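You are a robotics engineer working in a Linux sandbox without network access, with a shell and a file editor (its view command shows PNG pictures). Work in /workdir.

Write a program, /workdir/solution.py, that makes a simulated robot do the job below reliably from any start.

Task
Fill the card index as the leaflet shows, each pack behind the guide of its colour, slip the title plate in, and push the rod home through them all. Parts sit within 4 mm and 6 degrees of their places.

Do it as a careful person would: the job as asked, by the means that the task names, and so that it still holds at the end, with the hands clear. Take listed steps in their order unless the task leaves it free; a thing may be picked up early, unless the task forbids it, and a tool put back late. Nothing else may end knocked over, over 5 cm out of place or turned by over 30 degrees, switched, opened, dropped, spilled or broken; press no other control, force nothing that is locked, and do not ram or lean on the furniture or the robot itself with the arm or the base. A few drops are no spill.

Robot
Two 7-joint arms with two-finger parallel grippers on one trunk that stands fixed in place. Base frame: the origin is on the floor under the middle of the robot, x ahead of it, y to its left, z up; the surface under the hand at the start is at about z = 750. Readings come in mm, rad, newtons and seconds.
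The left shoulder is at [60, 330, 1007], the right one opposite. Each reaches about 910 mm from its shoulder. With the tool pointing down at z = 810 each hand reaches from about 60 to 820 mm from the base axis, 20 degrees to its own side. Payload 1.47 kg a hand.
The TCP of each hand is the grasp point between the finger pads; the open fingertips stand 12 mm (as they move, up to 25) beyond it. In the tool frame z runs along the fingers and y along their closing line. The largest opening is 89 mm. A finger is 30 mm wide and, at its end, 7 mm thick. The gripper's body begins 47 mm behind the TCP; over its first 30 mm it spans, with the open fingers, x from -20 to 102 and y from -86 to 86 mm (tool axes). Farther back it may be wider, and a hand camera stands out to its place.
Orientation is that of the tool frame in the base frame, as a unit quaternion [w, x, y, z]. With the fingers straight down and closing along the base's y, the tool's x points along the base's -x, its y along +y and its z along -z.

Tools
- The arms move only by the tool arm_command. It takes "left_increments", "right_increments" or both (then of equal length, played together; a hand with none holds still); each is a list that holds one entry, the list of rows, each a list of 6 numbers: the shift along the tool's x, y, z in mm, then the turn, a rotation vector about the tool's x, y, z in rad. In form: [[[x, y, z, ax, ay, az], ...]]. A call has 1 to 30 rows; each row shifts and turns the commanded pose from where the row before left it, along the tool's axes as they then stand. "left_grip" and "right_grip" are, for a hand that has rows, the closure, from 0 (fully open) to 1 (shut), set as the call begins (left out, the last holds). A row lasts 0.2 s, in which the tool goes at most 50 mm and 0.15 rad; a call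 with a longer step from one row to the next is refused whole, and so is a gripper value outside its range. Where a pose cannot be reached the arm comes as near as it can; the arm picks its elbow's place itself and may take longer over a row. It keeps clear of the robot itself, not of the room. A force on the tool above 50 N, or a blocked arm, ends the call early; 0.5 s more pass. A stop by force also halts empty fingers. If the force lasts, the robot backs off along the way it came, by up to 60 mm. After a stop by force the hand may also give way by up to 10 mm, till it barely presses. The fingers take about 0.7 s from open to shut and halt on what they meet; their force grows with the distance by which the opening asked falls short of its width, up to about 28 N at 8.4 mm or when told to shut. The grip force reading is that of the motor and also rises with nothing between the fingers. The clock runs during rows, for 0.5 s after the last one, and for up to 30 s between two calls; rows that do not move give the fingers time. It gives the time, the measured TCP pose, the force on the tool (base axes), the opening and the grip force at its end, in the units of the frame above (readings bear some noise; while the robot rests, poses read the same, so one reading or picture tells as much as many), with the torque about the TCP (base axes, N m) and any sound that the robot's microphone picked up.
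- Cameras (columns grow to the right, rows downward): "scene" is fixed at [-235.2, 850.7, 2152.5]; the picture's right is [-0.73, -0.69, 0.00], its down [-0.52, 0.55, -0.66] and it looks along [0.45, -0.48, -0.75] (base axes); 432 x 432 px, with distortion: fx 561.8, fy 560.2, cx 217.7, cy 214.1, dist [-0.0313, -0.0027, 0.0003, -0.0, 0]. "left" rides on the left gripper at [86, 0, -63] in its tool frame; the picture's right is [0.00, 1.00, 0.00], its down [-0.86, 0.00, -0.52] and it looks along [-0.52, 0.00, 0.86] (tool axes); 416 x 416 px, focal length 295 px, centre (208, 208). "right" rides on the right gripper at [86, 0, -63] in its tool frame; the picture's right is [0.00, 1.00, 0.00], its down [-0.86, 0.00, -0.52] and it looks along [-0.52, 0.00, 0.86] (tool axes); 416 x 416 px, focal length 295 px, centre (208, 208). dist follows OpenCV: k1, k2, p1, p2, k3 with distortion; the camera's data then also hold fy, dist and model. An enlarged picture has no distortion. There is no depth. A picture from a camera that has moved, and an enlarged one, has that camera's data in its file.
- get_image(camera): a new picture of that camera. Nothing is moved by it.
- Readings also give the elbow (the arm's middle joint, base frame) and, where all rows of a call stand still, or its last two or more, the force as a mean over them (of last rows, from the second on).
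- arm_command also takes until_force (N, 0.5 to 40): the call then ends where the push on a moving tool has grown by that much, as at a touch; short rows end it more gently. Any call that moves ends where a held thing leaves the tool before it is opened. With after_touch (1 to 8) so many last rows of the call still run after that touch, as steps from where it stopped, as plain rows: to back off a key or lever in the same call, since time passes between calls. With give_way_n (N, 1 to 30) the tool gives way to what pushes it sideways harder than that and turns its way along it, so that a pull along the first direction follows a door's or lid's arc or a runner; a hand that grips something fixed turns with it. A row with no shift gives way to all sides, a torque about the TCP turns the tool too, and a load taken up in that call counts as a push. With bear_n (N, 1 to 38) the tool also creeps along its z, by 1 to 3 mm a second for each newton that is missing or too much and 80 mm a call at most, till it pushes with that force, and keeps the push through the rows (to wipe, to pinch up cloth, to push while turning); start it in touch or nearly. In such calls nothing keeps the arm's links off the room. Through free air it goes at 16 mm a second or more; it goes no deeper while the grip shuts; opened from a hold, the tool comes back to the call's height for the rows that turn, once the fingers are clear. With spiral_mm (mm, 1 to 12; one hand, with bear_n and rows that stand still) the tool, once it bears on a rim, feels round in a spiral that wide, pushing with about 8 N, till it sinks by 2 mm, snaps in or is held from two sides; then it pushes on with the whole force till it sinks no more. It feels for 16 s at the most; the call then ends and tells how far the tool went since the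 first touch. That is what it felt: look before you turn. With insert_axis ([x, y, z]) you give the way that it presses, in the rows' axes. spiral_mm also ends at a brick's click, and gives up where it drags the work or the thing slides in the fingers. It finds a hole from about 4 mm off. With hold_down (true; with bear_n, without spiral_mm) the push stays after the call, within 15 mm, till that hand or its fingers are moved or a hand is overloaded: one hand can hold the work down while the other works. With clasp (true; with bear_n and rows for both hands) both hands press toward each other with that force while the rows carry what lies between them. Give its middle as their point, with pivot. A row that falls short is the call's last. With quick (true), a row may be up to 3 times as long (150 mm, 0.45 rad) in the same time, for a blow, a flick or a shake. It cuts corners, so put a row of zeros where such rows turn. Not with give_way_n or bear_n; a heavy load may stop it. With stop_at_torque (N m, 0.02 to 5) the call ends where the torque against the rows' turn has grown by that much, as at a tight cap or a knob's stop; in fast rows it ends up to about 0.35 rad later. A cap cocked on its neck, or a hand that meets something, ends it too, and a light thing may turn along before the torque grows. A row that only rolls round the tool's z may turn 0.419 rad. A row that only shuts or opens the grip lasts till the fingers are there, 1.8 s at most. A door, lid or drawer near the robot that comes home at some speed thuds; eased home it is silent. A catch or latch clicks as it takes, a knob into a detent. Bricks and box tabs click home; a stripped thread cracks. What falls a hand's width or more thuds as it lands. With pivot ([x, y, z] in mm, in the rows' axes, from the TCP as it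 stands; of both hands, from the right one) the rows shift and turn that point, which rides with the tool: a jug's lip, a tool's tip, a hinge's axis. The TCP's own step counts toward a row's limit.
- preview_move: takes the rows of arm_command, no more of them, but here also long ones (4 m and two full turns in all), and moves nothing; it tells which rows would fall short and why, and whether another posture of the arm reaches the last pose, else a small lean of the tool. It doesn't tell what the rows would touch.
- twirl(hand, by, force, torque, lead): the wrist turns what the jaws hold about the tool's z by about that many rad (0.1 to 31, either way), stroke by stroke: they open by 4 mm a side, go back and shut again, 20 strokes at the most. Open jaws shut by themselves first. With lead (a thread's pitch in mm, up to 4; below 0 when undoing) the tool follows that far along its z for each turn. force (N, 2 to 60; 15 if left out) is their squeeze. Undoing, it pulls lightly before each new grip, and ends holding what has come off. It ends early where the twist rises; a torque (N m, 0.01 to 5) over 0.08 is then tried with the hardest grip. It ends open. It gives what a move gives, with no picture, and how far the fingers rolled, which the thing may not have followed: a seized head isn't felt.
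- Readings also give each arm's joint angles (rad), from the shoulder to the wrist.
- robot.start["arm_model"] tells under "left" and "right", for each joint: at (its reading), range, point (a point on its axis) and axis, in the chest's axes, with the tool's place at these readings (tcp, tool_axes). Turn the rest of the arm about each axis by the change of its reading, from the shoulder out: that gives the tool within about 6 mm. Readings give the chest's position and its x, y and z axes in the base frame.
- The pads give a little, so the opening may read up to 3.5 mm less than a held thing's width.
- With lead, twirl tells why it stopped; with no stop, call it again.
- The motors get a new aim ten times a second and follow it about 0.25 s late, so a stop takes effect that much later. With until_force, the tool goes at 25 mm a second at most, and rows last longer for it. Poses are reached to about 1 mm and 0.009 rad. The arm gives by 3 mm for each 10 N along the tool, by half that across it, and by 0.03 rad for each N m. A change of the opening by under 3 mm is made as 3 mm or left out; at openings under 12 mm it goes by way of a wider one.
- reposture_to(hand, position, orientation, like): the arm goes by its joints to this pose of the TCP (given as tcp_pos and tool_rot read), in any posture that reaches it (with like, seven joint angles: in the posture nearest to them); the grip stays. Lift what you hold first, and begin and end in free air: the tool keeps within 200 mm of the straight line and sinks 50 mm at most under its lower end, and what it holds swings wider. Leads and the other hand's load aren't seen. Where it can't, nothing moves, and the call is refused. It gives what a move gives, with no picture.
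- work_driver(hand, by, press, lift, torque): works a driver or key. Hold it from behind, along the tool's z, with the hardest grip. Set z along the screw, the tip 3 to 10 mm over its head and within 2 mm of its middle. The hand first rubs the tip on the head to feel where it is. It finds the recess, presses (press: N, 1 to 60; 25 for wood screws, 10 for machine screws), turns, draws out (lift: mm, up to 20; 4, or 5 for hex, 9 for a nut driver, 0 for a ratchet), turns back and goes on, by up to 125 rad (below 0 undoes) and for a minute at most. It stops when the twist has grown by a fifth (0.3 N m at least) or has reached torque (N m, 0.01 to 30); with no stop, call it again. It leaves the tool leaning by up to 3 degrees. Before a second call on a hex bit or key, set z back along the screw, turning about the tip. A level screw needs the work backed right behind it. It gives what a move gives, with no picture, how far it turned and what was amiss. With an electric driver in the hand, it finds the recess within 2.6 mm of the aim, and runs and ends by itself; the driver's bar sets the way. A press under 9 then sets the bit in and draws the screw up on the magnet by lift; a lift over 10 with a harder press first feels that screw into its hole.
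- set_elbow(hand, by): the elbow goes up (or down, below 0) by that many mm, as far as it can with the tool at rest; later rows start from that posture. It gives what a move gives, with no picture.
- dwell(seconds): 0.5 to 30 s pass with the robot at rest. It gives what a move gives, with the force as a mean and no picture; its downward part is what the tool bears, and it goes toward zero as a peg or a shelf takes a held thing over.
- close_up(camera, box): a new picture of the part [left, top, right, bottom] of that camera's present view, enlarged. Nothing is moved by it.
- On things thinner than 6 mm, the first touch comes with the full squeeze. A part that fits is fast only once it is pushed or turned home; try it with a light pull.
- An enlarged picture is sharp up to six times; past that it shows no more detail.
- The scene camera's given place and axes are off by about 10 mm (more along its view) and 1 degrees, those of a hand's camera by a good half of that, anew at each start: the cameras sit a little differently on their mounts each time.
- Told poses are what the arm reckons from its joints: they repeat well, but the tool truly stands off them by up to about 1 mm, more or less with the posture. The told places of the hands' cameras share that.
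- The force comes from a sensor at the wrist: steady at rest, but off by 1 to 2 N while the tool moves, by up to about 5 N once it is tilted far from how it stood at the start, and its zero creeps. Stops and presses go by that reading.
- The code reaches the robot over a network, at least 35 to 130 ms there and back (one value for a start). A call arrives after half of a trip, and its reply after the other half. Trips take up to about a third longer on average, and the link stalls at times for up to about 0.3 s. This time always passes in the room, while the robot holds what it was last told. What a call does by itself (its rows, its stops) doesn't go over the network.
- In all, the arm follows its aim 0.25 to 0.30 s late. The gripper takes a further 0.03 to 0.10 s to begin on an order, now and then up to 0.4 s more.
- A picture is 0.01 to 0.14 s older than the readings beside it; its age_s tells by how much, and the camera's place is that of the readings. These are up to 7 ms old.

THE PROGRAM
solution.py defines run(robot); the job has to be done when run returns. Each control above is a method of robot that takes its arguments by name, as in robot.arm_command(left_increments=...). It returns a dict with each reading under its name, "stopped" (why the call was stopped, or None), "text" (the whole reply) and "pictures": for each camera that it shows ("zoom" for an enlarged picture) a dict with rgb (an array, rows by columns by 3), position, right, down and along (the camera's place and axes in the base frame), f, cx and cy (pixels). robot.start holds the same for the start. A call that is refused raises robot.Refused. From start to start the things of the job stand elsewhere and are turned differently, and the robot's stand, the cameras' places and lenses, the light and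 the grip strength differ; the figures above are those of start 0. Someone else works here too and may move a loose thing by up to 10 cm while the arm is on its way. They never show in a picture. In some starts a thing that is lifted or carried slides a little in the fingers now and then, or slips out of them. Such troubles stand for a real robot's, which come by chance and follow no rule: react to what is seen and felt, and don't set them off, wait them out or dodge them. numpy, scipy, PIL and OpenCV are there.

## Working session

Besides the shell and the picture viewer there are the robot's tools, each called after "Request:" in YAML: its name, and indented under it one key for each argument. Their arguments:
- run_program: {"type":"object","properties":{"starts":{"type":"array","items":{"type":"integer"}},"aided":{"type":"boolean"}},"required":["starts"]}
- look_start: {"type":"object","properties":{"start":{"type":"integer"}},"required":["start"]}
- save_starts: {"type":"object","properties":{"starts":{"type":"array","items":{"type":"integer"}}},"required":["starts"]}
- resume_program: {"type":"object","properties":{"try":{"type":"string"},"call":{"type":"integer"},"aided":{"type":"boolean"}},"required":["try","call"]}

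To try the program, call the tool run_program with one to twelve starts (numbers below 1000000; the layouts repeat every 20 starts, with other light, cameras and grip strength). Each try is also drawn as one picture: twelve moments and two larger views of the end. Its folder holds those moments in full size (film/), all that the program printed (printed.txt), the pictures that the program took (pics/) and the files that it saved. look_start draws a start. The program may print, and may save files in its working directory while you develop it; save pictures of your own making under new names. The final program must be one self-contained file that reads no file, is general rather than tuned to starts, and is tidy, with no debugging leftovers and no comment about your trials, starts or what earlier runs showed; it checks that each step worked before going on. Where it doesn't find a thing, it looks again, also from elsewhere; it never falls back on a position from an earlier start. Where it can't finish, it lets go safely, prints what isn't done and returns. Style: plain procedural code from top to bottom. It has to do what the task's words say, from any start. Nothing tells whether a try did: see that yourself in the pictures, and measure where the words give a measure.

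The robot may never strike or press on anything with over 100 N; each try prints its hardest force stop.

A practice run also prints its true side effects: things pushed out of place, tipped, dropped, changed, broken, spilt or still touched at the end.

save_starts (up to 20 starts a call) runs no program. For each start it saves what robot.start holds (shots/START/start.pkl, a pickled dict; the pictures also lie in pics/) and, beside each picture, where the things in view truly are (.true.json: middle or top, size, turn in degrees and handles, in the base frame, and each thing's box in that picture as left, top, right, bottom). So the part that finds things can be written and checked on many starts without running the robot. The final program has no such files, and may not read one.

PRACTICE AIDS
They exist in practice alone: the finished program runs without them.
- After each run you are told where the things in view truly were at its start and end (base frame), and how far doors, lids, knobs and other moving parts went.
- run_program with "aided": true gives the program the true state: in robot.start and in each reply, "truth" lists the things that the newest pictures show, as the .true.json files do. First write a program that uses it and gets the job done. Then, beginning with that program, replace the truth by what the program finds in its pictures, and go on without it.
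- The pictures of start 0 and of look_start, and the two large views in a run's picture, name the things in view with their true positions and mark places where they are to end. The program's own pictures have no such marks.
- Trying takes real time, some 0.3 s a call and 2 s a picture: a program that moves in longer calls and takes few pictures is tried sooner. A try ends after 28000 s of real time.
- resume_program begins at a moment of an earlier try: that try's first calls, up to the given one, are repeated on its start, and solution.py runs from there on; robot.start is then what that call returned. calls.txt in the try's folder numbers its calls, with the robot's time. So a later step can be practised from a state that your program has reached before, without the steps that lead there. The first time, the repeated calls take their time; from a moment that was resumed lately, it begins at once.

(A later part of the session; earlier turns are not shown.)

```bash
cd /workdir && wc -l src/*.py && cat src/a_geom.py src/b_shapes.py src/c_fit.py
```

```text
   69 src/a_geom.py
  144 src/b_shapes.py
  201 src/c_fit.py
  199 src/d_arms.py
  128 src/e_things.py
  154 src/f_survey.py
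  143 src/f_tfallen.py
  205 src/f_uregrip.py
  101 src/g_case.py
  163 src/h_cards.py
  123 src/i_rod.py
   34 src/j_run.py
 1664 total
"""Fills the card index: back stop, six packs with their guides, title plate, rod.

Lengths are in mm and angles in degrees unless said otherwise. A pose is a 4 x 4 matrix in
the base frame. Every thing has its own frame: x across it, y from its front to its back, z up.
"""
from itertools import product
from types import SimpleNamespace

import cv2
import numpy as np
from scipy.ndimage import gaussian_filter1d
from scipy.optimize import least_squares, linear_sum_assignment
from scipy.spatial.transform import Rotation

# ---------------------------------------------------------------- poses

X, Y, Z = np.eye(3)


def turn(axis, degrees):
    return Rotation.from_rotvec(np.radians(degrees) * axis).as_matrix()


def pose(place=(0, 0, 0), axes=np.eye(3)):
    T = np.eye(4)
    T[:3, :3], T[:3, 3] = axes, place
    return T


def inverse(T):
    return pose(-T[:3, :3].T @ T[:3, 3], T[:3, :3].T)


def apply(T, points):
    return np.asarray(points, float) @ T[:3, :3].T + T[:3, 3]


def shifted(T, by):
    return pose(T[:3, 3] + by, T[:3, :3])


def nudged(T, step):
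    """T moved by three shifts and three turns in its own axes."""
    return T @ pose(step[:3], Rotation.from_rotvec(step[3:]).as_matrix())


def between(A, B):
    """The step that nudges A to B."""
    D = inverse(A) @ B
    return np.r_[D[:3, 3], Rotation.from_matrix(D[:3, :3]).as_rotvec()]


def apart(A, B):
    """Distance (mm) and angle (degrees) between two poses."""
    step = between(A, B)
    return np.linalg.norm(step[:3]), np.degrees(np.linalg.norm(step[3:]))


def yaw_of(T):
    return np.degrees(np.arctan2(T[1, 0], T[0, 0]))


def wrap(degrees):
    return (degrees + 180) % 360 - 180


def spread(x, y, z, about_x, about_y, about_z):
    """An uncertainty in mm and degrees along a thing's own axes."""
    return np.r_[x, y, z, np.radians([about_x, about_y, about_z])]


# ---------------------------------------------------------------- shapes

def block(x0, x1, y0, y1, z0, z1):
    return np.sort([[x0, y0, z0], [x1, y1, z1]], axis=0).astype(float)


def both_sides(x0, x1, y0, y1, z0, z1):
    return [block(x0, x1, y0, y1, z0, z1), block(-x0, -x1, y0, y1, z0, z1)]


def inside(blocks, points):
    points = points[:, None]
    return ((points > blocks[:, 0]) & (points < blocks[:, 1])).all(2).any(1)


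def stroke(start, end, radius=0.0, step=3.0):
    """Rows of point, direction and radius along an edge; a radius makes it a round bar's outline."""
    start, end = np.array(start, float), np.array(end, float)
    length = np.linalg.norm(end - start)
    count = max(1, round(length / step))
    points = start + np.outer((np.arange(count) + 0.5) / count, end - start)
    return np.c_[points, np.tile(np.r_[(end - start) / length, radius], (count, 1))]


def creases(blocks, axes=(0, 1, 2), step=3.0):
    """The edges of a solid that is made of blocks."""
    blocks, edges = np.array(blocks), []
    for corners in blocks:
        for a in axes:
            e, f, g = np.roll(np.eye(3), -a, axis=0)
            for i, j in np.ndindex(2, 2):
                foot = corners[i] * f + corners[j] * g
                edge = stroke(foot + corners[0] * e, foot + corners[1] * e, step=step)
                filled = sum(inside(blocks, edge[:, :3] + u * f + v * g) * 1
                             for u in (-0.1, 0.1) for v in (-0.1, 0.1))
                edges.append(edge[filled % 2 == 1])
    return np.vstack(edges)


def bar(y0, y1, radius, step=3.0):
    return np.vstack([stroke((0, y0, 0), (0, y1, 0), r, step) for r in (radius, -radius)])


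def ring(y, radius, z=0.0):
    rim = [turn(Y, angle) @ (radius, y, 0) + z * Z for angle in range(0, 361, 18)]
    return np.vstack([stroke(start, end) for start, end in zip(rim, rim[1:])])


def shape_of(blocks, *edges):
    return SimpleNamespace(blocks=np.array(blocks), edges=np.vstack(edges or [creases(blocks)]))


def bounds(shape):
    return np.array([shape.blocks[:, 0].min(0), shape.blocks[:, 1].max(0)])


def core(shape, count, skin=0.15):
    """Points scattered through the inside of a shape."""
    random, sizes = np.random.default_rng(0), shape.blocks[:, 1] - shape.blocks[:, 0]
    chosen = random.choice(len(sizes), count, p=sizes.prod(1) / sizes.prod(1).sum())
    return shape.blocks[chosen, 0] + random.uniform(skin, 1 - skin, (count, 3)) * sizes[chosen]


def slab(width, thickness, height):
    return block(-width / 2, width / 2, -thickness / 2, thickness / 2, 0, height)


def case_shape():
    walls = [block(-61.4, 61.4, 0, 12, 0, 87.8), block(-61.4, 61.4, 201.4, 213.4, 0, 59.8),
             block(-53.6, 53.6, 12, 201.4, 0, 8.3), *both_sides(53.6, 61.4, 12, 201.4, 0, 51.6)]
    ribs = [rib for y in np.r_[12.2 + 28 * np.arange(7), 21.4 + 28 * np.arange(6)]
            for rib in both_sides(48, 53.6, y, y + 6, 8.3, 46.5)]
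    holder = [block(-34, 34, -5.8, 0, 45, 49), *both_sides(31, 34, -5.8, 0, 49, 76),
              *both_sides(26, 31, -5.8, -3.4, 49, 74)]
    rib_edges = creases(ribs, axes=[2], step=6)
    return shape_of(walls + ribs + holder, creases(walls), creases(holder),
                    rib_edges[abs(rib_edges[:, 0]) < 50])


def guide_shape(tab):
    body = slab(105, 2.4, 77.5)
    return shape_of([body, block(tab - 14, tab + 14, -1.2, 1.2, 77.5, 94)])


def stand_shape(half_length, slots, slot_width):
    sides = [slot[1, 3] + side * slot_width / 2 for slot in slots for side in (-1, 1)]
    ends = np.reshape([-half_length, *sides, half_length], (-1, 2))
    return shape_of([block(-58, 58, -half_length, half_length, 0, 8), *[block(-58, 58, *y, 8, 26) for y in ends]])


def rod_shape():
    return shape_of([block(-1.7, 1.7, -95, 117.5, -1.7, 1.7), block(-6.3, 6.3, -117.2, -100, -6.3, 6.3)],
                    bar(-94, 113, 2.4), bar(-115.5, -102, 9, step=1.5), bar(-99, -95, 6, step=1.5),
                    ring(-115.5, 9), ring(-102, 9), ring(-117.5, 7))


def joined(*members):
    """One shape from several, each given with its pose in the whole."""
    blocks = [np.sort(apply(T, shape.blocks), axis=1) for shape, T in members]
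    edges = [np.c_[apply(T, shape.edges[:, :3]), shape.edges[:, 3:6] @ T[:3, :3].T, shape.edges[:, 6]]
             for shape, T in members]
    return shape_of(np.vstack(blocks), *edges)


def fingertip(opening):
    """How far the fingers end beyond the TCP."""
    return 24.5 - 12.5 * (opening / 89) ** 3


def hand_shape(opening, margin=0.0, whole=True):
    """Pads, fingers and their links; if whole, also the body, the camera and the wrist."""
    inner, tip = max(opening, 0) / 2, fingertip(opening) + margin
    fingers = [block(-half - margin, half + margin, side * inner, side * (inner + thick + margin), tip - far, tip - near)
               for half, thick, near, far in ((15, 7, 0, 7), (15, 14, 7, 45), (12, 30, 45, 58), (10, 50, 58, 90))
               for side in (1, -1)]
    body = [block(-35, 35, -54, 54, -170, -43), block(-56, 110, -18, 18, -125, -60), block(-55, 55, -55, 55, -280, -170)]
    return SimpleNamespace(blocks=np.array(fingers + body * whole))


def gap(shape, T, solids):
    """The least gap between a shape and the solids, each a pair of shape and pose; below 0 if they overlap."""
    gaps = []
    for other, S in solids:
        A, B = T[:3, :3].T, S[:3, :3].T
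        axes = np.vstack([A, B, np.cross(A[:, None], B).reshape(9, 3) + 1e-9])
        axes /= np.linalg.norm(axes, axis=1, keepdims=True)
        offsets = (apply(T, shape.blocks.mean(1))[:, None] - apply(S, other.blocks.mean(1))) @ axes.T
        spans = (np.ptp(shape.blocks, axis=1) @ abs(A @ axes.T))[:, None] + np.ptp(other.blocks, axis=1) @ abs(B @ axes.T)
        gaps.append((abs(offsets) - spans / 2).max(2).min())
    return min(gaps)


RACK_SLOTS = [pose((0, 36 * k - 90, 8)) for k in range(6)]
SORTER_SLOTS = [pose((0, 32 * k - 96, 8)) for k in range(7)]
CASE = case_shape()
RACK = stand_shape(110, RACK_SLOTS, 13.5)
SORTER = stand_shape(116, SORTER_SLOTS, 3.4)
PACK = shape_of([slab(105, 12, 74)])
STOP = shape_of([slab(105, 14, 70)])
PLATE = shape_of([slab(60, 2.4, 40)])
ROD = rod_shape()
CRADLE = shape_of([block(-15, 15, -90, 90, 0, 6), *both_sides(3, 15, -86, -74, 6, 23), *both_sides(3, 15, 74, 86, 6, 23)])


# ---------------------------------------------------------------- fitting shapes to pictures

def shades(logs):
    """Brightness, red over blue, and green over both."""
    r, g, b = np.moveaxis(logs, 2, 0)
    return np.dstack([(r + g + b) / 3, r - b, g - (r + b) / 2])


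def view_of(picture, eye):
    """A picture taken from the camera pose `eye`: `tones` serve for edges, `colours` are against the table's."""
    rgb = np.asarray(picture['rgb'], np.float32)
    smooth = cv2.GaussianBlur(rgb, (0, 0), 0.5)
    colours = shades(np.log(smooth + 4))
    colours -= np.median(colours[colours[..., 0] >= np.percentile(colours[..., 0], 60)], axis=0)
    return SimpleNamespace(rgb=rgb, tones=shades(np.log(smooth + 20)) * np.float32([1, 0.7, 0.8]), colours=colours,
                           eye=eye, f=picture['f'], hands=[], centre=np.array([picture['cx'], picture['cy']]) - 0.5)


def project(view, points):
    """Pixels of these points, and which of them lie in the picture."""
    local = apply(inverse(view.eye), points)
    pixels = view.f * local[..., :2] / np.maximum(local[..., 2:], 1) + view.centre
    rows, columns = view.rgb.shape[:2]
    return pixels, (local[..., 2] > 20) & ((pixels > 3) & (pixels < (columns - 4, rows - 4))).all(-1)


def sample(image, pixels):
    return cv2.remap(image, pixels.astype(np.float32), None, cv2.INTER_LINEAR,
                     borderMode=cv2.BORDER_REPLICATE)


def unhidden(view, points, solids):
    """Which points the camera sees past the solids, each a pair of shape and pose."""
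    seen = project(view, points)[1]
    for shape, T in list(solids) + view.hands:
        starts = apply(inverse(T), points[seen])[:, None]
        rays = apply(inverse(T), view.eye[:3, 3]) - starts + 1e-9
        a, b = (shape.blocks[:, 0] + 0.1 - starts) / rays, (shape.blocks[:, 1] - 0.1 - starts) / rays
        enter, leave = np.minimum(a, b).max(2), np.maximum(a, b).min(2)
        seen[seen] = ~((enter < leave) & (leave > 0) & (enter < 1)).any(1)
    return seen


def trace(view, shape, T, others):
    """The visible edge points: pixels, normals, and how a nudge of the shape moves them across."""
    points, along, radius = shape.edges[:, :3], shape.edges[:, 3:6], shape.edges[:, 6:]
    rays = points - apply(inverse(T), view.eye[:3, 3])
    across = np.cross(along, rays / np.linalg.norm(rays, axis=1, keepdims=True))
    slant = np.linalg.norm(across, axis=1, keepdims=True) + 1e-9
    points = points + radius * across / slant
    keep = unhidden(view, apply(T, points), [(shape, T), *others]) & (slant[:, 0] > 0.2)
    points, across = points[keep], (across / slant)[keep]
    to_eye = inverse(view.eye) @ T
    planes = across @ to_eye[:3, :3].T
    flat = np.linalg.norm(planes[:, :2], axis=1, keepdims=True)
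    scale = view.f / apply(to_eye, points)[:, 2:] / flat
    return (project(view, apply(T, points))[0], planes[:, :2] / flat,
            scale * np.c_[across, np.cross(points, across)])


def edge_peaks(view, pixels, normals, offsets):
    """Strength (0 to 1) and exact offset of the picture's edges along each normal."""
    line = pixels[:, None] + offsets[:, None] * normals[:, None]
    sideways = normals[:, None, ::-1] * (1, -1)
    profile = sum(sample(view.tones, line + k * sideways) for k in (-1.4, 0, 1.4)) / 3
    slope = np.linalg.norm(gaussian_filter1d(profile, 1.1, axis=1, order=1), axis=2) * 2
    before, after = np.roll(slope, 1, 1), np.roll(slope, -1, 1)
    peak = (slope > before) & (slope >= after)
    peak[:, [0, -1]] = False
    exact = offsets + 0.25 * (before - after) / np.minimum(before + after - 2 * slope, -1e-9) * peak
    return peak * slope ** 2 / (slope ** 2 + 0.025 ** 2), exact


def measure_edges(views, shape, T, others, reach):
    offsets = np.arange(-reach, reach + 0.1, 0.5)
    found = []
    for view in views:
        pixels, normals, gains = trace(view, shape, T, others)
        if len(pixels):
            found.append((gains, *edge_peaks(view, pixels, normals, offsets)))
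    return [np.vstack(column) for column in zip(*found)]


def search(views, shape, T, others, slack):
    """The nudge, within the slack, that lays the most model edges on picture edges."""
    reach = 60
    found = measure_edges(views, shape, T, others, reach)
    if not found:
        return np.zeros(6)
    random = np.random.default_rng(0)
    chosen = random.permutation(len(found[0]))[:400]
    gains, peaks = found[0][chosen], found[1][chosen]
    first = np.arange(len(gains)) * peaks.shape[1] + 2 * reach
    stiffness = gains.T @ gains / len(gains)
    steps = np.vstack([np.zeros(6), random.normal(size=(2500, 6)) * slack * 1.2])
    widest = np.clip(np.sqrt(np.diag(stiffness) @ slack ** 2) / 3, 1.0, 4.0)
    for width in np.geomspace(widest, 0.7, 7):
        near = np.minimum(gaussian_filter1d(peaks, 2 * width, axis=1) * 5 * width, 1)
        near -= 0.6 * gaussian_filter1d(near, 6 * width, axis=1)
        cells = first + np.clip(np.rint(2 * steps @ gains.T), -2 * reach, 2 * reach).astype(int)
        score = near.ravel()[cells].mean(1) - 0.004 * ((steps / slack) ** 2).sum(1)
        best = steps[np.argsort(-score)[:50]]
        scatter = np.linalg.inv(stiffness / (0.6 * width) ** 2 + np.diag(4 / slack ** 2))
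        tries = random.multivariate_normal(np.zeros(6), scatter, (20, 50)) * random.random((20, 50, 1)) * 1.5
        steps = np.vstack([best, (best + tries).reshape(-1, 6)])
    return steps[0]


def fit(views, shape, guess, slack, others=()):
    """The shape's pose in these views, near the guess, and the share of its edges that is seen there."""
    T = nudged(guess, search(views, shape, guess, others, slack))
    share = 0.0
    for width in (1.5, 1.0, 0.7, 0.6):
        found = measure_edges(views, shape, T, others, 5)
        if not found or len(found[0]) < 12:
            return guess, 0.0
        gains, peaks, offsets = found
        step, moved = np.zeros(6), between(guess, T)
        for _ in range(4):
            match = peaks * np.exp(-0.5 * ((offsets - (gains @ step)[:, None]) / width) ** 2)
            best = np.arange(len(gains)), match.argmax(1)
            weighted = gains.T * match[best]
            step = np.linalg.solve(weighted @ gains + np.diag(2 / slack ** 2),
                                   weighted @ offsets[best] - 2 * moved / slack ** 2)
        T, share = nudged(T, step), match[best].mean()
    return T, share


# ---------------------------------------------------------------- finding shapes anywhere on the table

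PAINTS = {'wood': (-0.7, 0.55, 0), 'brass': (-0.7, 1.0, 0.28), 'black': (-1.6, -0.05, 0), 'red': (-0.9, 1.05, -0.27),
          'orange': (-0.9, 0.95, 0.05), 'green': (-0.9, 0, 0.3), 'pink': (-0.9, 0.33, -0.24),
          'blue': (-0.9, -0.47, 0), 'yellow': (-0.9, 0.85, 0.27), 'grey': (-0.9, 0.03, 0),
          'table': (-0.4, 0, 0)}
TABLE = 750.0
CELL = 3.0
GRID = np.dstack(np.meshgrid(np.arange(150, 1000, CELL), np.arange(-650, 700, CELL), indexing='ij'))


def likeness(colours, paint):
    return np.exp(-0.5 * (((colours - PAINTS[paint]) / (0.8, 0.27, 0.1)) ** 2).sum(-1))


def painted(views, shape, T, paint, others=()):
    """How well (0 to 1) the pictures show this paint where the shape would be."""
    points, samples = apply(T, core(shape, 400)), [[0.0]]
    for view in views:
        pixels = project(view, points[unhidden(view, points, others)])[0]
        if len(pixels):
            samples.append(likeness(sample(view.colours, pixels[None])[0], paint))
    return np.concatenate(samples).mean()


def ground_plan(views, height, paint=None):
    """A level plane at this height: its likeness to the paint, or else its edges, each as its doubled angle."""
    points = np.dstack([GRID, np.full(GRID.shape[:2], height)])
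    total, count = 0, 0
    for view in views:
        pixels = project(view, points)[0]
        seen = unhidden(view, points.reshape(-1, 3), ()).reshape(GRID.shape[:2])
        if paint:
            plan = likeness(sample(view.colours, pixels), paint)
        else:
            flat = sample(cv2.GaussianBlur(view.tones, (0, 0), 0.6), pixels)
            edges = ((cv2.Sobel(flat, -1, 0, 1) + 1j * cv2.Sobel(flat, -1, 1, 0)) ** 2).sum(2)
            plan = edges / (abs(edges) + 0.3 ** 2)
        total, count = total + seen * plan, count + seen
    return (total / np.maximum(count, min(len(views), 1.5))).astype(np.complex64)


def sweep(views, shape, paint, others):
    """The likeliest poses of a shape on a free part of the table, by its level edges and its paint, if any."""
    sky = SimpleNamespace(eye=pose((0, 0, 5000), turn(X, 180)), f=1.0, centre=50, rgb=np.zeros((100, 100)), hands=[])
    edges = shape.edges[(shape.edges[:, 5] == 0) & (shape.edges[:, 2] > 3)]
    edges = edges[unhidden(sky, edges[:, :3] + 0.3 * Z, [(shape, pose())])]
    edges = edges[np.random.default_rng(0).permutation(len(edges))[:120]]
    inner = core(shape, len(edges) // 4 if paint else 0)
    margin = int(np.linalg.norm(bounds(shape), axis=1).max() / CELL) + 5
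    levels = {z: np.pad(ground_plan(views, TABLE + z), margin) for z in set(edges[:, 2].round())}
    plans = [levels[z] for z in edges[:, 2].round()]
    if paint:
        plans += [np.pad(ground_plan(views, TABLE + inner[:, 2].mean(), paint), margin)] * len(inner)
    rows, columns = GRID.shape[:2]
    yaws = np.arange(-180.0, 180, 3)
    scores = np.zeros((len(yaws), rows, columns), np.float32)
    for score, yaw in zip(scores, yaws):
        cells = np.rint(np.vstack([edges[:, :3], inner]) @ turn(Z, yaw).T / CELL).astype(int) + margin
        normals = np.exp(-2j * (np.arctan2(edges[:, 4], edges[:, 3]) + np.radians(yaw + 90)))
        for plan, (i, j, _), weight in zip(plans, cells, np.complex64([*normals, *[1.5] * len(inner)])):
            score += (plan[i:i + rows, j:j + columns] * weight).real
    ground = np.c_[GRID.reshape(-1, 2), np.full(rows * columns, TABLE + 4)]
    for other, T in others:
        scores[:, inside(bounds(other)[None], apply(inverse(T), ground)).reshape(rows, columns)] = 0
    poses = []
    for _ in range(6):
        k, i, j = np.unravel_index(scores.argmax(), scores.shape)
        poses.append(pose((*GRID[i, j], TABLE), turn(Z, yaws[k])))
        scores[abs(wrap(yaws - yaws[k])) < 15, max(i - 5, 0):i + 6, max(j - 5, 0):j + 6] = 0
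    return poses
```

```bash
cd /workdir && cat src/d_arms.py src/e_things.py
```

```text
# ---------------------------------------------------------------- the arms

STILL = [0.0] * 6
MOUNT = pose((86.1, 0, -63), turn(Y, -31.13) @ turn(Z, 90))
LEFT = SimpleNamespace(name='left', side=1)
RIGHT = SimpleNamespace(name='right', side=-1)


class Trouble(Exception):
    """A step that did not work."""


def connect(robot):
    chest = pose(robot.start['chest position'], np.array(robot.start['chest axes']).T)
    for arm, other in ((LEFT, RIGHT), (RIGHT, LEFT)):
        model = robot.start['arm_model'][arm.name]
        axes = np.array(model['axis']) @ chest[:3, :3].T
        arm.robot, arm.other, arm.mount = robot, other, MOUNT
        arm.zero, arm.range = np.array(model['at']), np.array(model['range'])
        arm.points = apply(chest, model['point'])
        arm.axes = axes / np.linalg.norm(axes, axis=1, keepdims=True)
        arm.tool_at_zero = chest @ pose(model['tcp'], np.array(model['tool_axes']).T)
    read(robot.start)
    LEFT.aim, RIGHT.aim = LEFT.tool, RIGHT.tool


def read(reply):
    """Notes a reply's readings and tells why its call was stopped, if it was."""
    for arm in (LEFT, RIGHT):
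        if arm.name + '_tcp_pos' in reply:
            axes = Rotation.from_quat(reply[arm.name + '_tool_rot'], scalar_first=True).as_matrix()
            arm.tool = pose(reply[arm.name + '_tcp_pos'], axes)
            arm.force = np.array(reply[arm.name + '_ft_force'], float)
            arm.opening = reply[arm.name + '_grip_width']
            arm.joints = np.array(reply[arm.name + '_joint angles'])
    return reply['stopped']


def pointing(heading, lean=0.0):
    """Tool axes with the camera facing this way; a lean tips the fingers toward where it faces."""
    return turn(Z, heading) @ turn(Y, 180 - lean)


def solve_joints(arm, goal, twist):
    """Joint angles that reach the goal with this twist of the upper arm, and the elbow's place."""
    joints, free = np.array([0.5, 0, twist, 1.5, 0, 1.3, 0]), [0, 1, 3, 4, 5, 6]
    for _ in range(50):
        T, points, axes = np.eye(4), [], []
        turns = Rotation.from_rotvec(arm.axes * (joints - arm.zero)[:, None]).as_matrix()
        for point, axis, R in zip(arm.points, arm.axes, turns):
            points.append(apply(T, point))
            axes.append(T[:3, :3] @ axis)
            T = T @ pose(point - R @ point, R)
        T = T @ arm.tool_at_zero
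        miss = np.r_[(goal - T)[:3, 3] / 300, Rotation.from_matrix(goal[:3, :3] @ T[:3, :3].T).as_rotvec()]
        if abs(miss).max() < 1e-3:
            return joints, points[3]
        gains = np.c_[np.cross(axes, T[:3, 3] - np.array(points)) / 300, axes][free].T
        step = gains.T @ np.linalg.solve(gains @ gains.T + 1e-3 * np.eye(6), miss)
        joints[free] += step * min(1, 0.4 / abs(step).max())
        joints[6] = np.radians(wrap(np.degrees(joints[6])))
        joints[:6] = np.clip(joints[:6], arm.range[:6, 0] + 0.05, arm.range[:6, 1] - 0.05)
    return None, None


def posture(arm, goal):
    """Joint angles for the goal that keep the elbow tucked in and the wrist off its stop, or None."""
    for twist in (0, 0.3, 0.6):
        joints, elbow = solve_joints(arm, goal, twist)
        if joints is None:
            return None
        if arm.side * (elbow[1] - arm.points[0, 1]) < 70 and abs(joints[6]) < arm.range[6, 1] - 0.15:
            return joints
    return None


def in_reach(arm, *goals):
    return all(posture(arm, goal) is not None for goal in goals)


def can_follow(arm, goals):
    """Whether the arm can go through these poses without a change of posture."""
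    before = None
    for goal in goals:
        joints = posture(arm, goal)
        if joints is None or (before is not None and abs(joints - before).max() > 1.5):
            return False
        before = joints
    return True


def drawn_in(arm, goal, outward=X):
    """The goal, or if it is at the end of the arm's reach, a place a little short of it."""
    for back in range(0, 100, 20):
        if in_reach(arm, shifted(goal, (15 - back) * outward)):
            break
    return shifted(goal, -back * outward)


def rows_between(start, goal, pace):
    """Rows for a straight move, at `pace` mm a row with turns to match."""
    rotation = between(start, goal)[3:]
    shift = (goal - start)[:3, 3]
    count = int(max(np.linalg.norm(shift) / pace, np.linalg.norm(rotation) / min(0.14, pace / 200))) + 1
    axes = start[:3, :3] @ Rotation.from_rotvec(np.outer(np.arange(count), rotation / count)).as_matrix()
    return [np.r_[R.T @ shift / count, rotation / count].tolist() for R in axes]


def play(arm, rows, **options):
    for first in range(0, len(rows), 30):
        stopped = read(arm.robot.arm_command(**{arm.name + '_increments': [rows[first:first + 30]]}, **options))
        if stopped:
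            arm.aim = arm.tool
            return stopped
    return None


def glide(arm, *goals, pace=40, **options):
    """Moves straight through the goals; tells why it stopped short, if it did.

    Rows add to the commanded pose, `arm.aim`, which the measured one only roughly follows."""
    rows = [row for start, goal in zip((arm.aim, *goals), goals) for row in rows_between(start, goal, pace)]
    stopped = play(arm, rows + [STILL], **options)
    precise = not stopped and apart(arm.aim, goals[-1])[0] < 60 and apart(arm.tool, goals[-1])[0] < 1.5
    arm.aim = nudged(goals[-1], 0.3 * between(goals[-1], arm.tool)) if precise else arm.tool
    return stopped or ('out of reach' if apart(arm.tool, goals[-1])[0] > 6 else None)


def move(arm, *goals, pace=40):
    """A move through free air."""
    stopped = glide(arm, *goals, pace=pace)
    if stopped:
        raise Trouble(f'the {arm.name} hand did not get there ({stopped})')


def settle(arm, goal, tip=(0, 0, 0)):
    """Comes down to the goal, and again if the tool's point `tip` is off: the joints ignore tiny steps."""
    move(arm, goal, pace=15)
    for _ in range(3):
        if np.linalg.norm((apply(arm.tool, tip) - apply(goal, tip))[:2]) < 0.55:
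            return
        move(arm, shifted(goal, 6 * Z), goal, pace=4)


def swing(arm, goal):
    """A wide move by the joints to a place high over the table; if there is no way, half of it is made straight."""
    rise(arm)
    joints = posture(arm, goal)
    if joints is None:
        raise Trouble(f'out of the {arm.name} arm\'s reach')
    quaternion = Rotation.from_matrix(goal[:3, :3]).as_quat(scalar_first=True)
    for _ in range(4):
        try:
            stopped = read(arm.robot.reposture_to(hand=arm.name, position=goal[:3, 3].tolist(),
                                                  orientation=quaternion.tolist(), like=joints.tolist()))
        except arm.robot.Refused:
            glide(arm, nudged(arm.aim, between(arm.aim, goal) / 2))
            continue
        arm.aim = arm.tool
        if stopped:
            raise Trouble(f'the {arm.name} arm was stopped ({stopped})')
        return
    raise Trouble(f'the {arm.name} arm finds no way')


def rise(arm):
    if arm.tool[2, 3] < 990:
        high = shifted(arm.aim, (1000 - arm.aim[2, 3]) * Z)
        if glide(arm, high, pace=25) and arm.tool[2, 3] < 990:
            move(arm, drawn_in(arm, high), pace=25)


def set_jaws(arm, opening):
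    play(arm, [STILL] * 2, **{arm.name + '_grip': float(np.clip(1 - (opening + 1) / 90, 0, 1)) if opening else 1.0})


def look(arm, at=None):
    """A picture from this hand: the whole view, or enlarged to just hold the points `at`."""
    read(arm.robot.dwell(seconds=0.5))
    eye = arm.tool @ arm.mount
    lens = arm.robot.start['pictures'][arm.name]
    size = len(lens['rgb'])
    side = size
    if at is not None:
        local = apply(inverse(eye), at)
        pixels = np.clip(lens['f'] * local[:, :2] / np.maximum(local[:, 2:], 1) + (lens['cx'], lens['cy']), 0, size)
        side = np.clip(np.ptp(pixels, axis=0).max() + 30, size / 4, size)
    if side > 0.9 * size:
        picture = arm.robot.get_image(camera=arm.name)['pictures'][arm.name]
    else:
        corner = np.clip((pixels.min(0) + pixels.max(0) - side) / 2, 0, size - side)
        box = np.r_[corner, corner + side].round().tolist()
        picture = arm.robot.close_up(camera=arm.name, box=box)['pictures']['zoom']
    view = view_of(picture, eye)
    view.arm, view.tool = arm, arm.tool
    view.hands = [(hand_shape(hand.opening, 2.5, whole=hand is not arm), hand.tool) for hand in (LEFT, RIGHT)]
    return view


# ---------------------------------------------------------------- the things of the job

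FINGERTIP = 24.0
CARRY = 120.0
COLOURS = ('orange', 'green', 'pink', 'blue', 'yellow', 'grey')  # as in the leaflet, from the back to the front
TABS = (37.5, 22.5, 7.5, -7.5, -22.5, -37.5)
PACK_GRIPS = (0, 3.5, -11.5, -26.5, 26.5, 11.5)  # clear of the tab behind


def thing(name, shape, paint, base=None, local=None, **more):
    """`local` is its pose on its `base`: a stand, the case, an arm, or None for the room."""
    return SimpleNamespace(name=name, shape=shape, paint=paint, base=base, local=local, fallen=False, tries=0,
                           haunts=[], bad_grips=[], **more)


def card(name, shape, paint, base, local, seat, grip_x, lowest, leans=(0,)):
    """A part that is held by its faces at the top; `lowest` is how far down the fingertips may go in the case."""
    _, thickness, height = np.ptp(bounds(shape), axis=0)
    grips = [pose((grip_x, 0, height - 11), pointing(180, lean)) @ pose(-FINGERTIP * Z) for lean in leans]
    return thing(name, shape, paint, base, local, seat=pose(seat), grips=grips, thickness=thickness, lowest=lowest,
                 rim=76.0 if shape is PLATE else 51.6)


table = SimpleNamespace(edge=None)
case = thing('case', CASE, 'wood')
rack = thing('rack', RACK, None)
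sorter = thing('sorter', SORTER, None)
cradle = thing('cradle', CRADLE, 'wood')
rod = thing('rod', ROD, 'brass', cradle, pose((0, -7, 20)))
stop = card('back stop', STOP, 'black', None, None, (0, 193.6, 8), 0, 60.5, leans=(-18, -30, -42))
plate = card('title plate', PLATE, 'red', sorter, SORTER_SLOTS[6], (0, -1.7, 49), 0, 89.5)
packs = [card(f'{colour} pack', PACK, colour, rack, RACK_SLOTS[k], (0, 173.8 - 28 * k, 8), PACK_GRIPS[k], 88 if k else 80)
         for k, colour in enumerate(COLOURS)]
guides = [card(f'{colour} guide', guide_shape(tab), colour, sorter, SORTER_SLOTS[k], (0, 159.8 - 28 * k, 8), tab, 89.5)
          for k, (colour, tab) in enumerate(zip(COLOURS, TABS))]
CARDS = [stop, *[part for pair in zip(packs, guides) for part in pair], plate]
THINGS = [case, rack, sorter, cradle, rod, *CARDS]


def where(item):
    """A thing's pose in the room, or None if it has not been found."""
    if item.base is None:
        return item.local
    base = item.base.tool if in_hand(item) else where(item.base)
    return None if base is None else base @ item.local


def put(item, T, base=None):
    item.base, item.local = base, pose()
    item.local = T if base is None else inverse(where(item)) @ T


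def lose(item):
    """Notes that a thing is no longer where it was thought to be."""
    item.last = where(item)
    item.base, item.local, item.fallen = None, None, True


def in_hand(item):
    return item.base is LEFT or item.base is RIGHT


def riders(item):
    return [part for part in THINGS if part.base is item]


def loaded(item):
    return joined((item.shape, pose()), *[(part.shape, part.local) for part in riders(item)])


def found_things():
    return [item for item in THINGS if where(item) is not None]


def scenery(*but):
    """Everything else that has been found, as solids that may hide an edge."""
    return [(item.shape, where(item)) for item in found_things() if not any(item is other for other in but)]


def corners(item):
    low, high = bounds(item.shape)
    return apply(where(item), [np.where(pick, high, low) for pick in np.ndindex(2, 2, 2)])


def upright(T, about=(0, 0, 0)):
    """The pose stood upright about one of its points."""
    axes = turn(Z, yaw_of(T))
    return pose(apply(T, about) - axes @ about, axes)


def grasp(arm, item, goal, grip, distance, width):
    """Comes at a thing along the fingers from this distance, shuts the jaws on it and checks their opening.

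    At a thing that lies flat the fingers first bear on the table, or they would ride up over its edges."""
    opening, before = arm.opening, goal @ pose(-distance * Z)
    on_table = goal[2, 2] < -0.98 and goal[2, 3] - fingertip(width) < TABLE + 1.5
    settle(arm, before, FINGERTIP * Z)
    if glide(arm, goal, pace=3, until_force=4) and not (on_table and apart(arm.tool, goal)[0] < 3):
        move(arm, before, pace=8)
        raise Trouble(f'the fingers met something at the {item.name}')
    if on_table:
        play(arm, [[0, 0, 2, 0, 0, 0]] * 4)
        arm.aim = arm.aim @ pose(8 * Z)
    set_jaws(arm, 0)
    if abs(arm.opening - width) > 1.5 + 0.03 * width:
        set_jaws(arm, opening)
        move(arm, before, pace=8)
        raise Trouble(f'the fingers missed the {item.name}')
    item.base, item.local, item.arm = arm, inverse(grip), arm
    item.haunts.append(goal @ item.local)


def let_go(arm):
    """Sets what the hand holds down on a free part of the table, and opens."""
    for item in riders(arm):
        if arm.opening > 1:
            low = corners(item).mean(0) * (1, 1, 0) + corners(item)[:, 2].min() * Z
            ways = [(table.edge + x, y, TABLE) - low for x, y in product(range(130, 300, 40), range(-400, 401, 50))]
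            ways.sort(key=lambda way: np.linalg.norm(way) / 10 - min(gap(item.shape, shifted(where(item), way),
                                                                         scenery(item)), 40))
            way = next((way for way in ways if in_reach(arm, shifted(arm.aim, way + CARRY * Z))), -low[2] * Z + TABLE * Z)
            glide(arm, shifted(arm.aim, max(way[2] + CARRY, 0) * Z), shifted(arm.aim, way + CARRY * Z),
                  shifted(arm.aim, way), pace=5, until_force=8)
        set_jaws(arm, min(arm.opening + 15, 89))
        put(item, where(item))
    rise(arm)
```

```bash
cd /workdir && cat src/f_survey.py src/f_tfallen.py
```

```text
# ---------------------------------------------------------------- looking over the table

def rest(arm):
    """Takes a hand high over its own side of the table, well away from the case."""
    across = 0 if where(case) is None else arm.side * apply(where(case), (0, 107, 0))[1]
    place = (450, arm.side * np.clip(across + 330, 290, 460), 1100)
    if riders(arm):
        rise(arm)
        move(arm, pose(place, arm.aim[:3, :3]))
    else:
        swing(arm, pose(place, pointing(180, -10)))


def aimed(arm, target, axes, distance):
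    """The tool pose from which this hand's camera looks at the target."""
    return pose(target - apply(pose(axes=axes) @ arm.mount, distance * Z), axes)


def overview(ahead=490):
    """Pictures of the whole table from the hands that are free."""
    views = []
    for arm in sorted((RIGHT, LEFT), key=lambda arm: arm.tool[0, 3], reverse=True):
        rest(arm)
    for arm in (RIGHT, LEFT):
        if not riders(arm):
            for y in (370, 110):
                glide(arm, pose((ahead, y * arm.side, 1180), pointing(180, -35)))
                views.append(look(arm))
            rest(arm)
    return views


def best_match(item, views, slack):
    """The likeliest pose on the table for a thing with all that it carries, and its merit (0 if unlikely)."""
    shape = loaded(item)
    middle = pose(bounds(item.shape).mean(0))
    half_turn = middle @ pose(axes=turn(Z, 180)) @ inverse(middle)
    mark = plate if plate.base is item else rod if rod.base is item else item
    guesses = sweep(views, shape, item.paint, scenery(item, *riders(item)))
    options = []
    for guess in guesses + [T @ half_turn for T in guesses[:3]]:
        if (item is rack or item is stop) and abs(yaw_of(guess)) > 90:
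            guess = guess @ half_turn
        T, share = fit(views, shape, guess, slack)
        tint = painted(views, mark.shape, T if mark is item else T @ mark.local, mark.paint) if mark.paint else 1
        options.append((T, share * np.sqrt(tint) * (share > 0.42 and tint > 0.12)))
    return max(options, key=lambda option: option[1])


def locate(item, views=None):
    """Finds a thing in these views, or else in new ones from here and there."""
    for ahead in (490, 400, 560):
        views = views or overview(ahead)
        if LEFT.mount is MOUNT:
            options = [best_match(item, [view for view in views if view.arm is arm], spread(5, 5, 5, 0.6, 0.6, 2))
                       for arm in (LEFT, RIGHT)]
        else:
            options = [best_match(item, views, spread(4, 4, 1, 0.2, 0.2, 2))]
        T, merit = max(options, key=lambda option: option[1])
        if merit > 0:
            put(item, pose((*T[:2, 3], TABLE), turn(Z, yaw_of(T))))
            return views
        views = None
    raise Trouble(f'the {item.name} is nowhere to be seen')


def circle(arm, target, distance, at=None):
    """Views of a point from all round."""
    views = []
    rest(arm.other)
    for heading in 180 - 30 * arm.side + np.array([-105, -35, 35, 105]):
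        goals = [aimed(arm, target, turn(Y, -tilt) @ pointing(heading), distance) for tilt in (20, 32, 44)]
        goals = [goal for goal in goals if in_reach(arm, goal)]
        if goals:
            swing(arm, goals[0])
            views.append(look(arm, at))
    return views


def calibrate(arm):
    """Finds how the camera really sits on the hand, from views of the case."""
    middle = pose((0, 107, 40))
    tools, sightings = [], []
    for view in circle(arm, (case.local @ middle)[:3, 3], 310):
        T, share = fit([view], CASE, case.local, spread(7, 7, 7, 1, 1, 2))
        if share > 0.55:
            tools.append(view.tool)
            sightings.append(inverse(view.eye) @ T @ middle)
    if len(tools) < 3:
        raise Trouble(f'the {arm.name} camera could not be checked against the case')

    def misfit(x):
        T = nudged(case.local, (x[6], x[7], 0, 0, 0, x[8])) @ middle
        return np.ravel([between(T, tool @ nudged(MOUNT, x[:6]) @ seen) / spread(0.3, 0.3, 0.4, 0.2, 0.2, 0.1)
                         for tool, seen in zip(tools, sightings)])

    x = least_squares(misfit, np.zeros(9), loss='soft_l1', x_scale='jac').x
    arm.mount = nudged(MOUNT, x[:6])
    case.local = nudged(case.local, (x[6], x[7], 0, 0, 0, x[8]))


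def sort_out(parts, views):
    """Tells by their colours which part stands in which slot of a stand."""
    slots = [(part.local, where(part), scenery(part)) for part in parts]
    match = np.array([[painted(views, part.shape, T, part.paint, others) for _, T, others in slots] for part in parts])
    rows, columns = linear_sum_assignment(np.log(match + 0.01), maximize=True)
    if match[rows, columns].min() < 0.08:
        raise Trouble('the colours cannot be told apart')
    for part, column in zip(parts, columns):
        part.local = slots[column][0]


def table_edge(views):
    """How far ahead the table begins: the plainest line that runs across before the stands."""
    lines = gaussian_filter1d(ground_plan(views, TABLE).real[:, abs(GRID[0, :, 1]) < 400].mean(1), 1.5)
    ahead = GRID[:, 0, 0]
    return ahead[np.argmax(lines * (ahead < min(rack.local[0, 3], sorter.local[0, 3]) - 70))]


def survey():
    """Finds everything on the table and checks both cameras."""
    views = locate(case)
    for arm in (RIGHT, LEFT):
        if arm.mount is MOUNT:
            calibrate(arm)
    for view in views:
        view.eye = view.tool @ view.arm.mount
    for item in (rack, sorter, cradle, stop):
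        views = locate(item, views)
    sort_out(packs, views)
    sort_out(guides, views)
    table.edge = table_edge(views)


def track(view):
    """Measures the case anew; if it is gone, finds it and has the step begun again."""
    T, share = fit([view], CASE, upright(case.local), spread(3, 3, 1, 0.15, 0.15, 1.2), scenery(case))
    if share < 0.48:
        locate(case)
        raise Trouble('the case was not where it had stood')
    case.local = T


def look_on(arm, points):
    """A picture from the hand that only watches, brought in line with the working hand's by the case."""
    view = look(arm, points)
    T, share = fit([view], CASE, case.local, spread(2.5, 2.5, 1.5, 0.3, 0.3, 0.5), scenery(case))
    if share < 0.45:
        locate(case)
        raise Trouble('the case was not where it had stood')
    view.eye = case.local @ inverse(T) @ view.eye
    return view


# ---------------------------------------------------------------- finding a part that has fallen

def known_scene(view, others):
    """Pixel by pixel: the depth of the known things, the likeness to their paint, and whether they have an edge."""
    rows, columns = np.indices(view.rgb.shape[:2], np.float32)
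    rays = np.array([(columns - view.centre[0]) / view.f, (rows - view.centre[1]) / view.f, np.ones_like(rows)])
    depth = (TABLE - view.eye[2, 3]) / np.minimum(np.tensordot(view.eye[2, :3], rays, 1), -0.01)
    expected, faces = likeness(view.colours, 'table'), np.zeros_like(rows)
    solids = [(item.shape, where(item), item.paint or 'wood') for item in others]
    for shape, T, paint in solids + [(*hand, 'black') for hand in view.hands]:
        eye, before = inverse(T) @ view.eye, depth.copy()
        steps = 1 / np.tensordot(eye[:3, :3] + 1e-9, rays, 1).astype(np.float32)
        for ends in (shape.blocks - eye[:3, 3]).astype(np.float32):
            a, b = ends[:, :, None, None] * steps
            enter, leave = np.minimum(a, b), np.maximum(a, b).min(0)
            front = enter.max(0)
            hit = (front < leave) & (front > 0) & (front < depth)
            depth[hit], faces[hit] = front[hit], faces.max() + 1 + enter[:, hit].argmax(0)
        expected[depth < before] = likeness(view.colours[depth < before], paint)
    return depth, expected, cv2.morphologyEx(faces, cv2.MORPH_GRADIENT, np.ones((5, 5))) > 0


def clues(view, item):
    """What in a view speaks for this thing: its paint and edges where the known things do not explain them."""
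    depth, expected, known_edges = known_scene(view, [other for other in found_things() if other is not item])
    paint = likeness(view.colours, item.paint)
    edges = ((cv2.Sobel(view.tones, -1, 1, 0) + 1j * cv2.Sobel(view.tones, -1, 0, 1)) ** 2).sum(2)
    edges = edges / (abs(edges) + 0.35 ** 2) * np.where(known_edges, 0.2, 1)
    layers = np.dstack([(paint - expected - 0.03) / (paint + expected + 0.1), edges.real, edges.imag])
    return view, np.pad(depth[1:-1, 1:-1], 1), layers.astype(np.float32)


def read_clues(view, depth, layers, x, y, z):
    """The clues at points in the camera's frame; 0 where they are hidden."""
    column, row = (np.clip(view.f * u / z + c + 0.5, 0, len(depth) - 1).astype(int) for u, c in zip((x, y), view.centre))
    return layers.reshape(-1, 3)[row * len(depth) + column] * (z < depth[row, column] + 3)[..., None]


def hot_spots(evidence, near):
    """The points over the table where the views agree most on unexplained paint."""
    points = np.mgrid[-250:250:4.0, -250:250:4.0, 2:100:4.0].reshape(3, -1).T + (*near[:2], TABLE)
    votes = sum(read_clues(view, depth, cv2.GaussianBlur(layers, (0, 0), 1), *apply(inverse(view.eye), points).T)[:, 0]
                for view, depth, layers in evidence)
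    return points[np.argsort(-votes)[:400]]


def appraise(evidence, shape, axes, middles, blur):
    """How well each of many poses, given by its axes and its middle, explains the clues."""
    size = np.ptp(bounds(shape), axis=0)
    edges = shape.edges[shape.edges[:, 4] == 0] if size[1] < size[0] else shape.edges
    edges = edges[np.linspace(0, len(edges) - 1, 48).astype(int)]
    points = np.float32(np.vstack([edges[:, :3], core(shape, 80, 0)]) - bounds(shape).mean(0))
    scores = 0
    for view, depth, layers in evidence:
        if shape is ROD:
            layers = np.dstack([cv2.dilate(layers[..., 0], np.ones((2 * int(blur) + 1,) * 2)), layers[..., 1:]])
        R, t = np.float32(view.eye[:3, :3].T @ axes), np.float32((middles - view.eye[:3, 3]) @ view.eye[:3, :3])
        x, y, z = np.moveaxis(R @ points.T + t[..., None], 1, 0)
        seen = read_clues(view, depth, cv2.GaussianBlur(layers, (0, 0), blur), x, y, z)
        dx, dy, dz = np.moveaxis(R @ np.float32(edges[:, 3:6].T), 1, 0)
        along = dx - dz * x[:, :48] / z[:, :48] + 1j * (dy - dz * y[:, :48] / z[:, :48])
        lines = -(along ** 2 / (abs(along) + 0.01) * (seen[:, :48, 1] - 1j * seen[:, :48, 2])).real.mean(1)
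        facing = abs(np.einsum('nij,ni->nj', R, t / np.linalg.norm(t, axis=1, keepdims=True))) @ (size.min() / size)
        scores = scores + facing * seen[:, 48:, 0].mean(1) + 0.5 * np.sqrt(blur) * lines
    return scores / len(evidence)


def candidates(evidence, item, near, count=8000):
    """Likely poses of a thing that fell near this place: one search each for lying, standing and leaning."""
    random, middle = np.random.default_rng(item.tries), bounds(item.shape).mean(0)
    seeds, size, poses = hot_spots(evidence, near), np.ptp(bounds(item.shape), axis=0), []
    for tilt, tilts in ((90 * (item is not rod), 2), (0, 10), (45, 90)):
        angles = np.c_[random.uniform(0, 360, count), random.normal(tilt, tilts, count),
                       180 * random.integers(0, 2, count) * (tilt > 0) + random.normal(0, tilts, count)]
        axes = Rotation.from_euler('ZXY', angles, degrees=True).as_matrix()
        middles = random.choice(seeds, count) + np.einsum('nij,nj->ni', axes, middle - core(item.shape, count))
        for blur in np.geomspace(6, 1.2, 14):
            middles[:, 2] = np.maximum(middles[:, 2], TABLE - 4 + abs(axes[:, 2]) @ size / 2)
            best = np.argsort(-appraise(evidence, item.shape, axes, middles, blur))[:60]
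            steps = random.normal(size=(900, 6)) * random.random((900, 1)) * blur
            steps[:60] = 0
            best = np.tile(best, 15)
            axes = Rotation.from_rotvec(6 * steps[:, 3:] / max(size.max(), 100)).as_matrix() @ axes[best]
            middles = middles[best] + 2.5 * steps[:, :3]
        poses.append(pose(middles[0], axes[0]) @ pose(-middle))
    return poses


def markings(item):
    """The shape with its hole, or the plate with its title, which tell how it is turned."""
    holes = [ring(y, 4.75, 12) for y in item.shape.blocks[0, :, 1]]
    title = [stroke((-22, -1.2, z), (22, -1.2, z)) for z in (18, 22)]
    return shape_of(item.shape.blocks, item.shape.edges, *(title if item is plate else [] if item is rod else holes))


def right_way_round(views, item, T):
    """Of the four ways a thing can fill an outline, the one that the views show, or else the one that it had."""
    middle, options = pose(item.shape.blocks[0].mean(0) * Z), []
    for flip in (np.eye(3), turn(X, 180), turn(Y, 180), turn(Z, 180)):
        flipped = T @ middle @ pose(axes=flip) @ inverse(middle)
        found = measure_edges(views, markings(item), flipped, scenery(item), 2)
        shown = (found[1].max(1) - 0.55).sum() if found else 0
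        options.append((shown + np.diag(flipped[:3, :3].T @ item.last[:3, :3]) @ (2, 2, 8), flipped))
    return max(options, key=lambda option: option[0])[1]


def spot(views, item, near, guesses):
    """The pose of a fallen thing in these views, or None."""
    evidence, middle, options = [clues(view, item) for view in views], bounds(item.shape).mean(0), []
    for guess in guesses + candidates(evidence, item, near):
        T = right_way_round(views, item, fit(views, item.shape, guess, spread(3, 3, 3, 3, 3, 3), scenery(item))[0])
        T, share = fit(views, item.shape, T, spread(2, 2, 2, 2, 2, 2), scenery(item))
        if share > 0.5 and painted(views, item.shape, T, item.paint, scenery(item)) > 0.15:
            options.append((appraise(evidence, item.shape, T[None, :3, :3], apply(T, [middle]), 1.2)[0], T))
    return max(options, key=lambda option: option[0])[1] if options else None


def seek(item):
    """Looks for a fallen thing from all round where it was last, then farther off, and then once more closely."""
    for arm in (LEFT, RIGHT):
        rise(arm)
        set_jaws(arm, 89)
    guesses = [item.last, *item.haunts[-1:]] + ([] if item is rod else [case.local @ item.seat])
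    for aside in (0 * X, 130 * Y, -130 * Y, -110 * X, 110 * X):
        near = apply(item.last, bounds(item.shape).mean(0)) * (1, 1, 0) + aside + (TABLE + 40) * Z
        arm = LEFT if near[1] > 0 else RIGHT
        views = circle(arm, near, 360)
        T = spot(views, item, near, guesses) if views else None
        if T is not None:
            break
    else:
        raise Trouble(f'the {item.name} is nowhere to be seen')
    put(item, T)
    views += circle(arm, corners(item).mean(0), 300, corners(item))
    rest(arm)
    for stand in (case, rack, sorter):
        T, share = fit(views, stand.shape, upright(stand.local), spread(2, 2, 0.3, 0.1, 0.1, 1), scenery(stand))
        if share > 0.5:
            stand.local = T
    T = right_way_round(views, item, item.local)
    put(item, fit(views, item.shape, T, spread(2, 2, 2, 2, 2, 2), scenery(item))[0])
```

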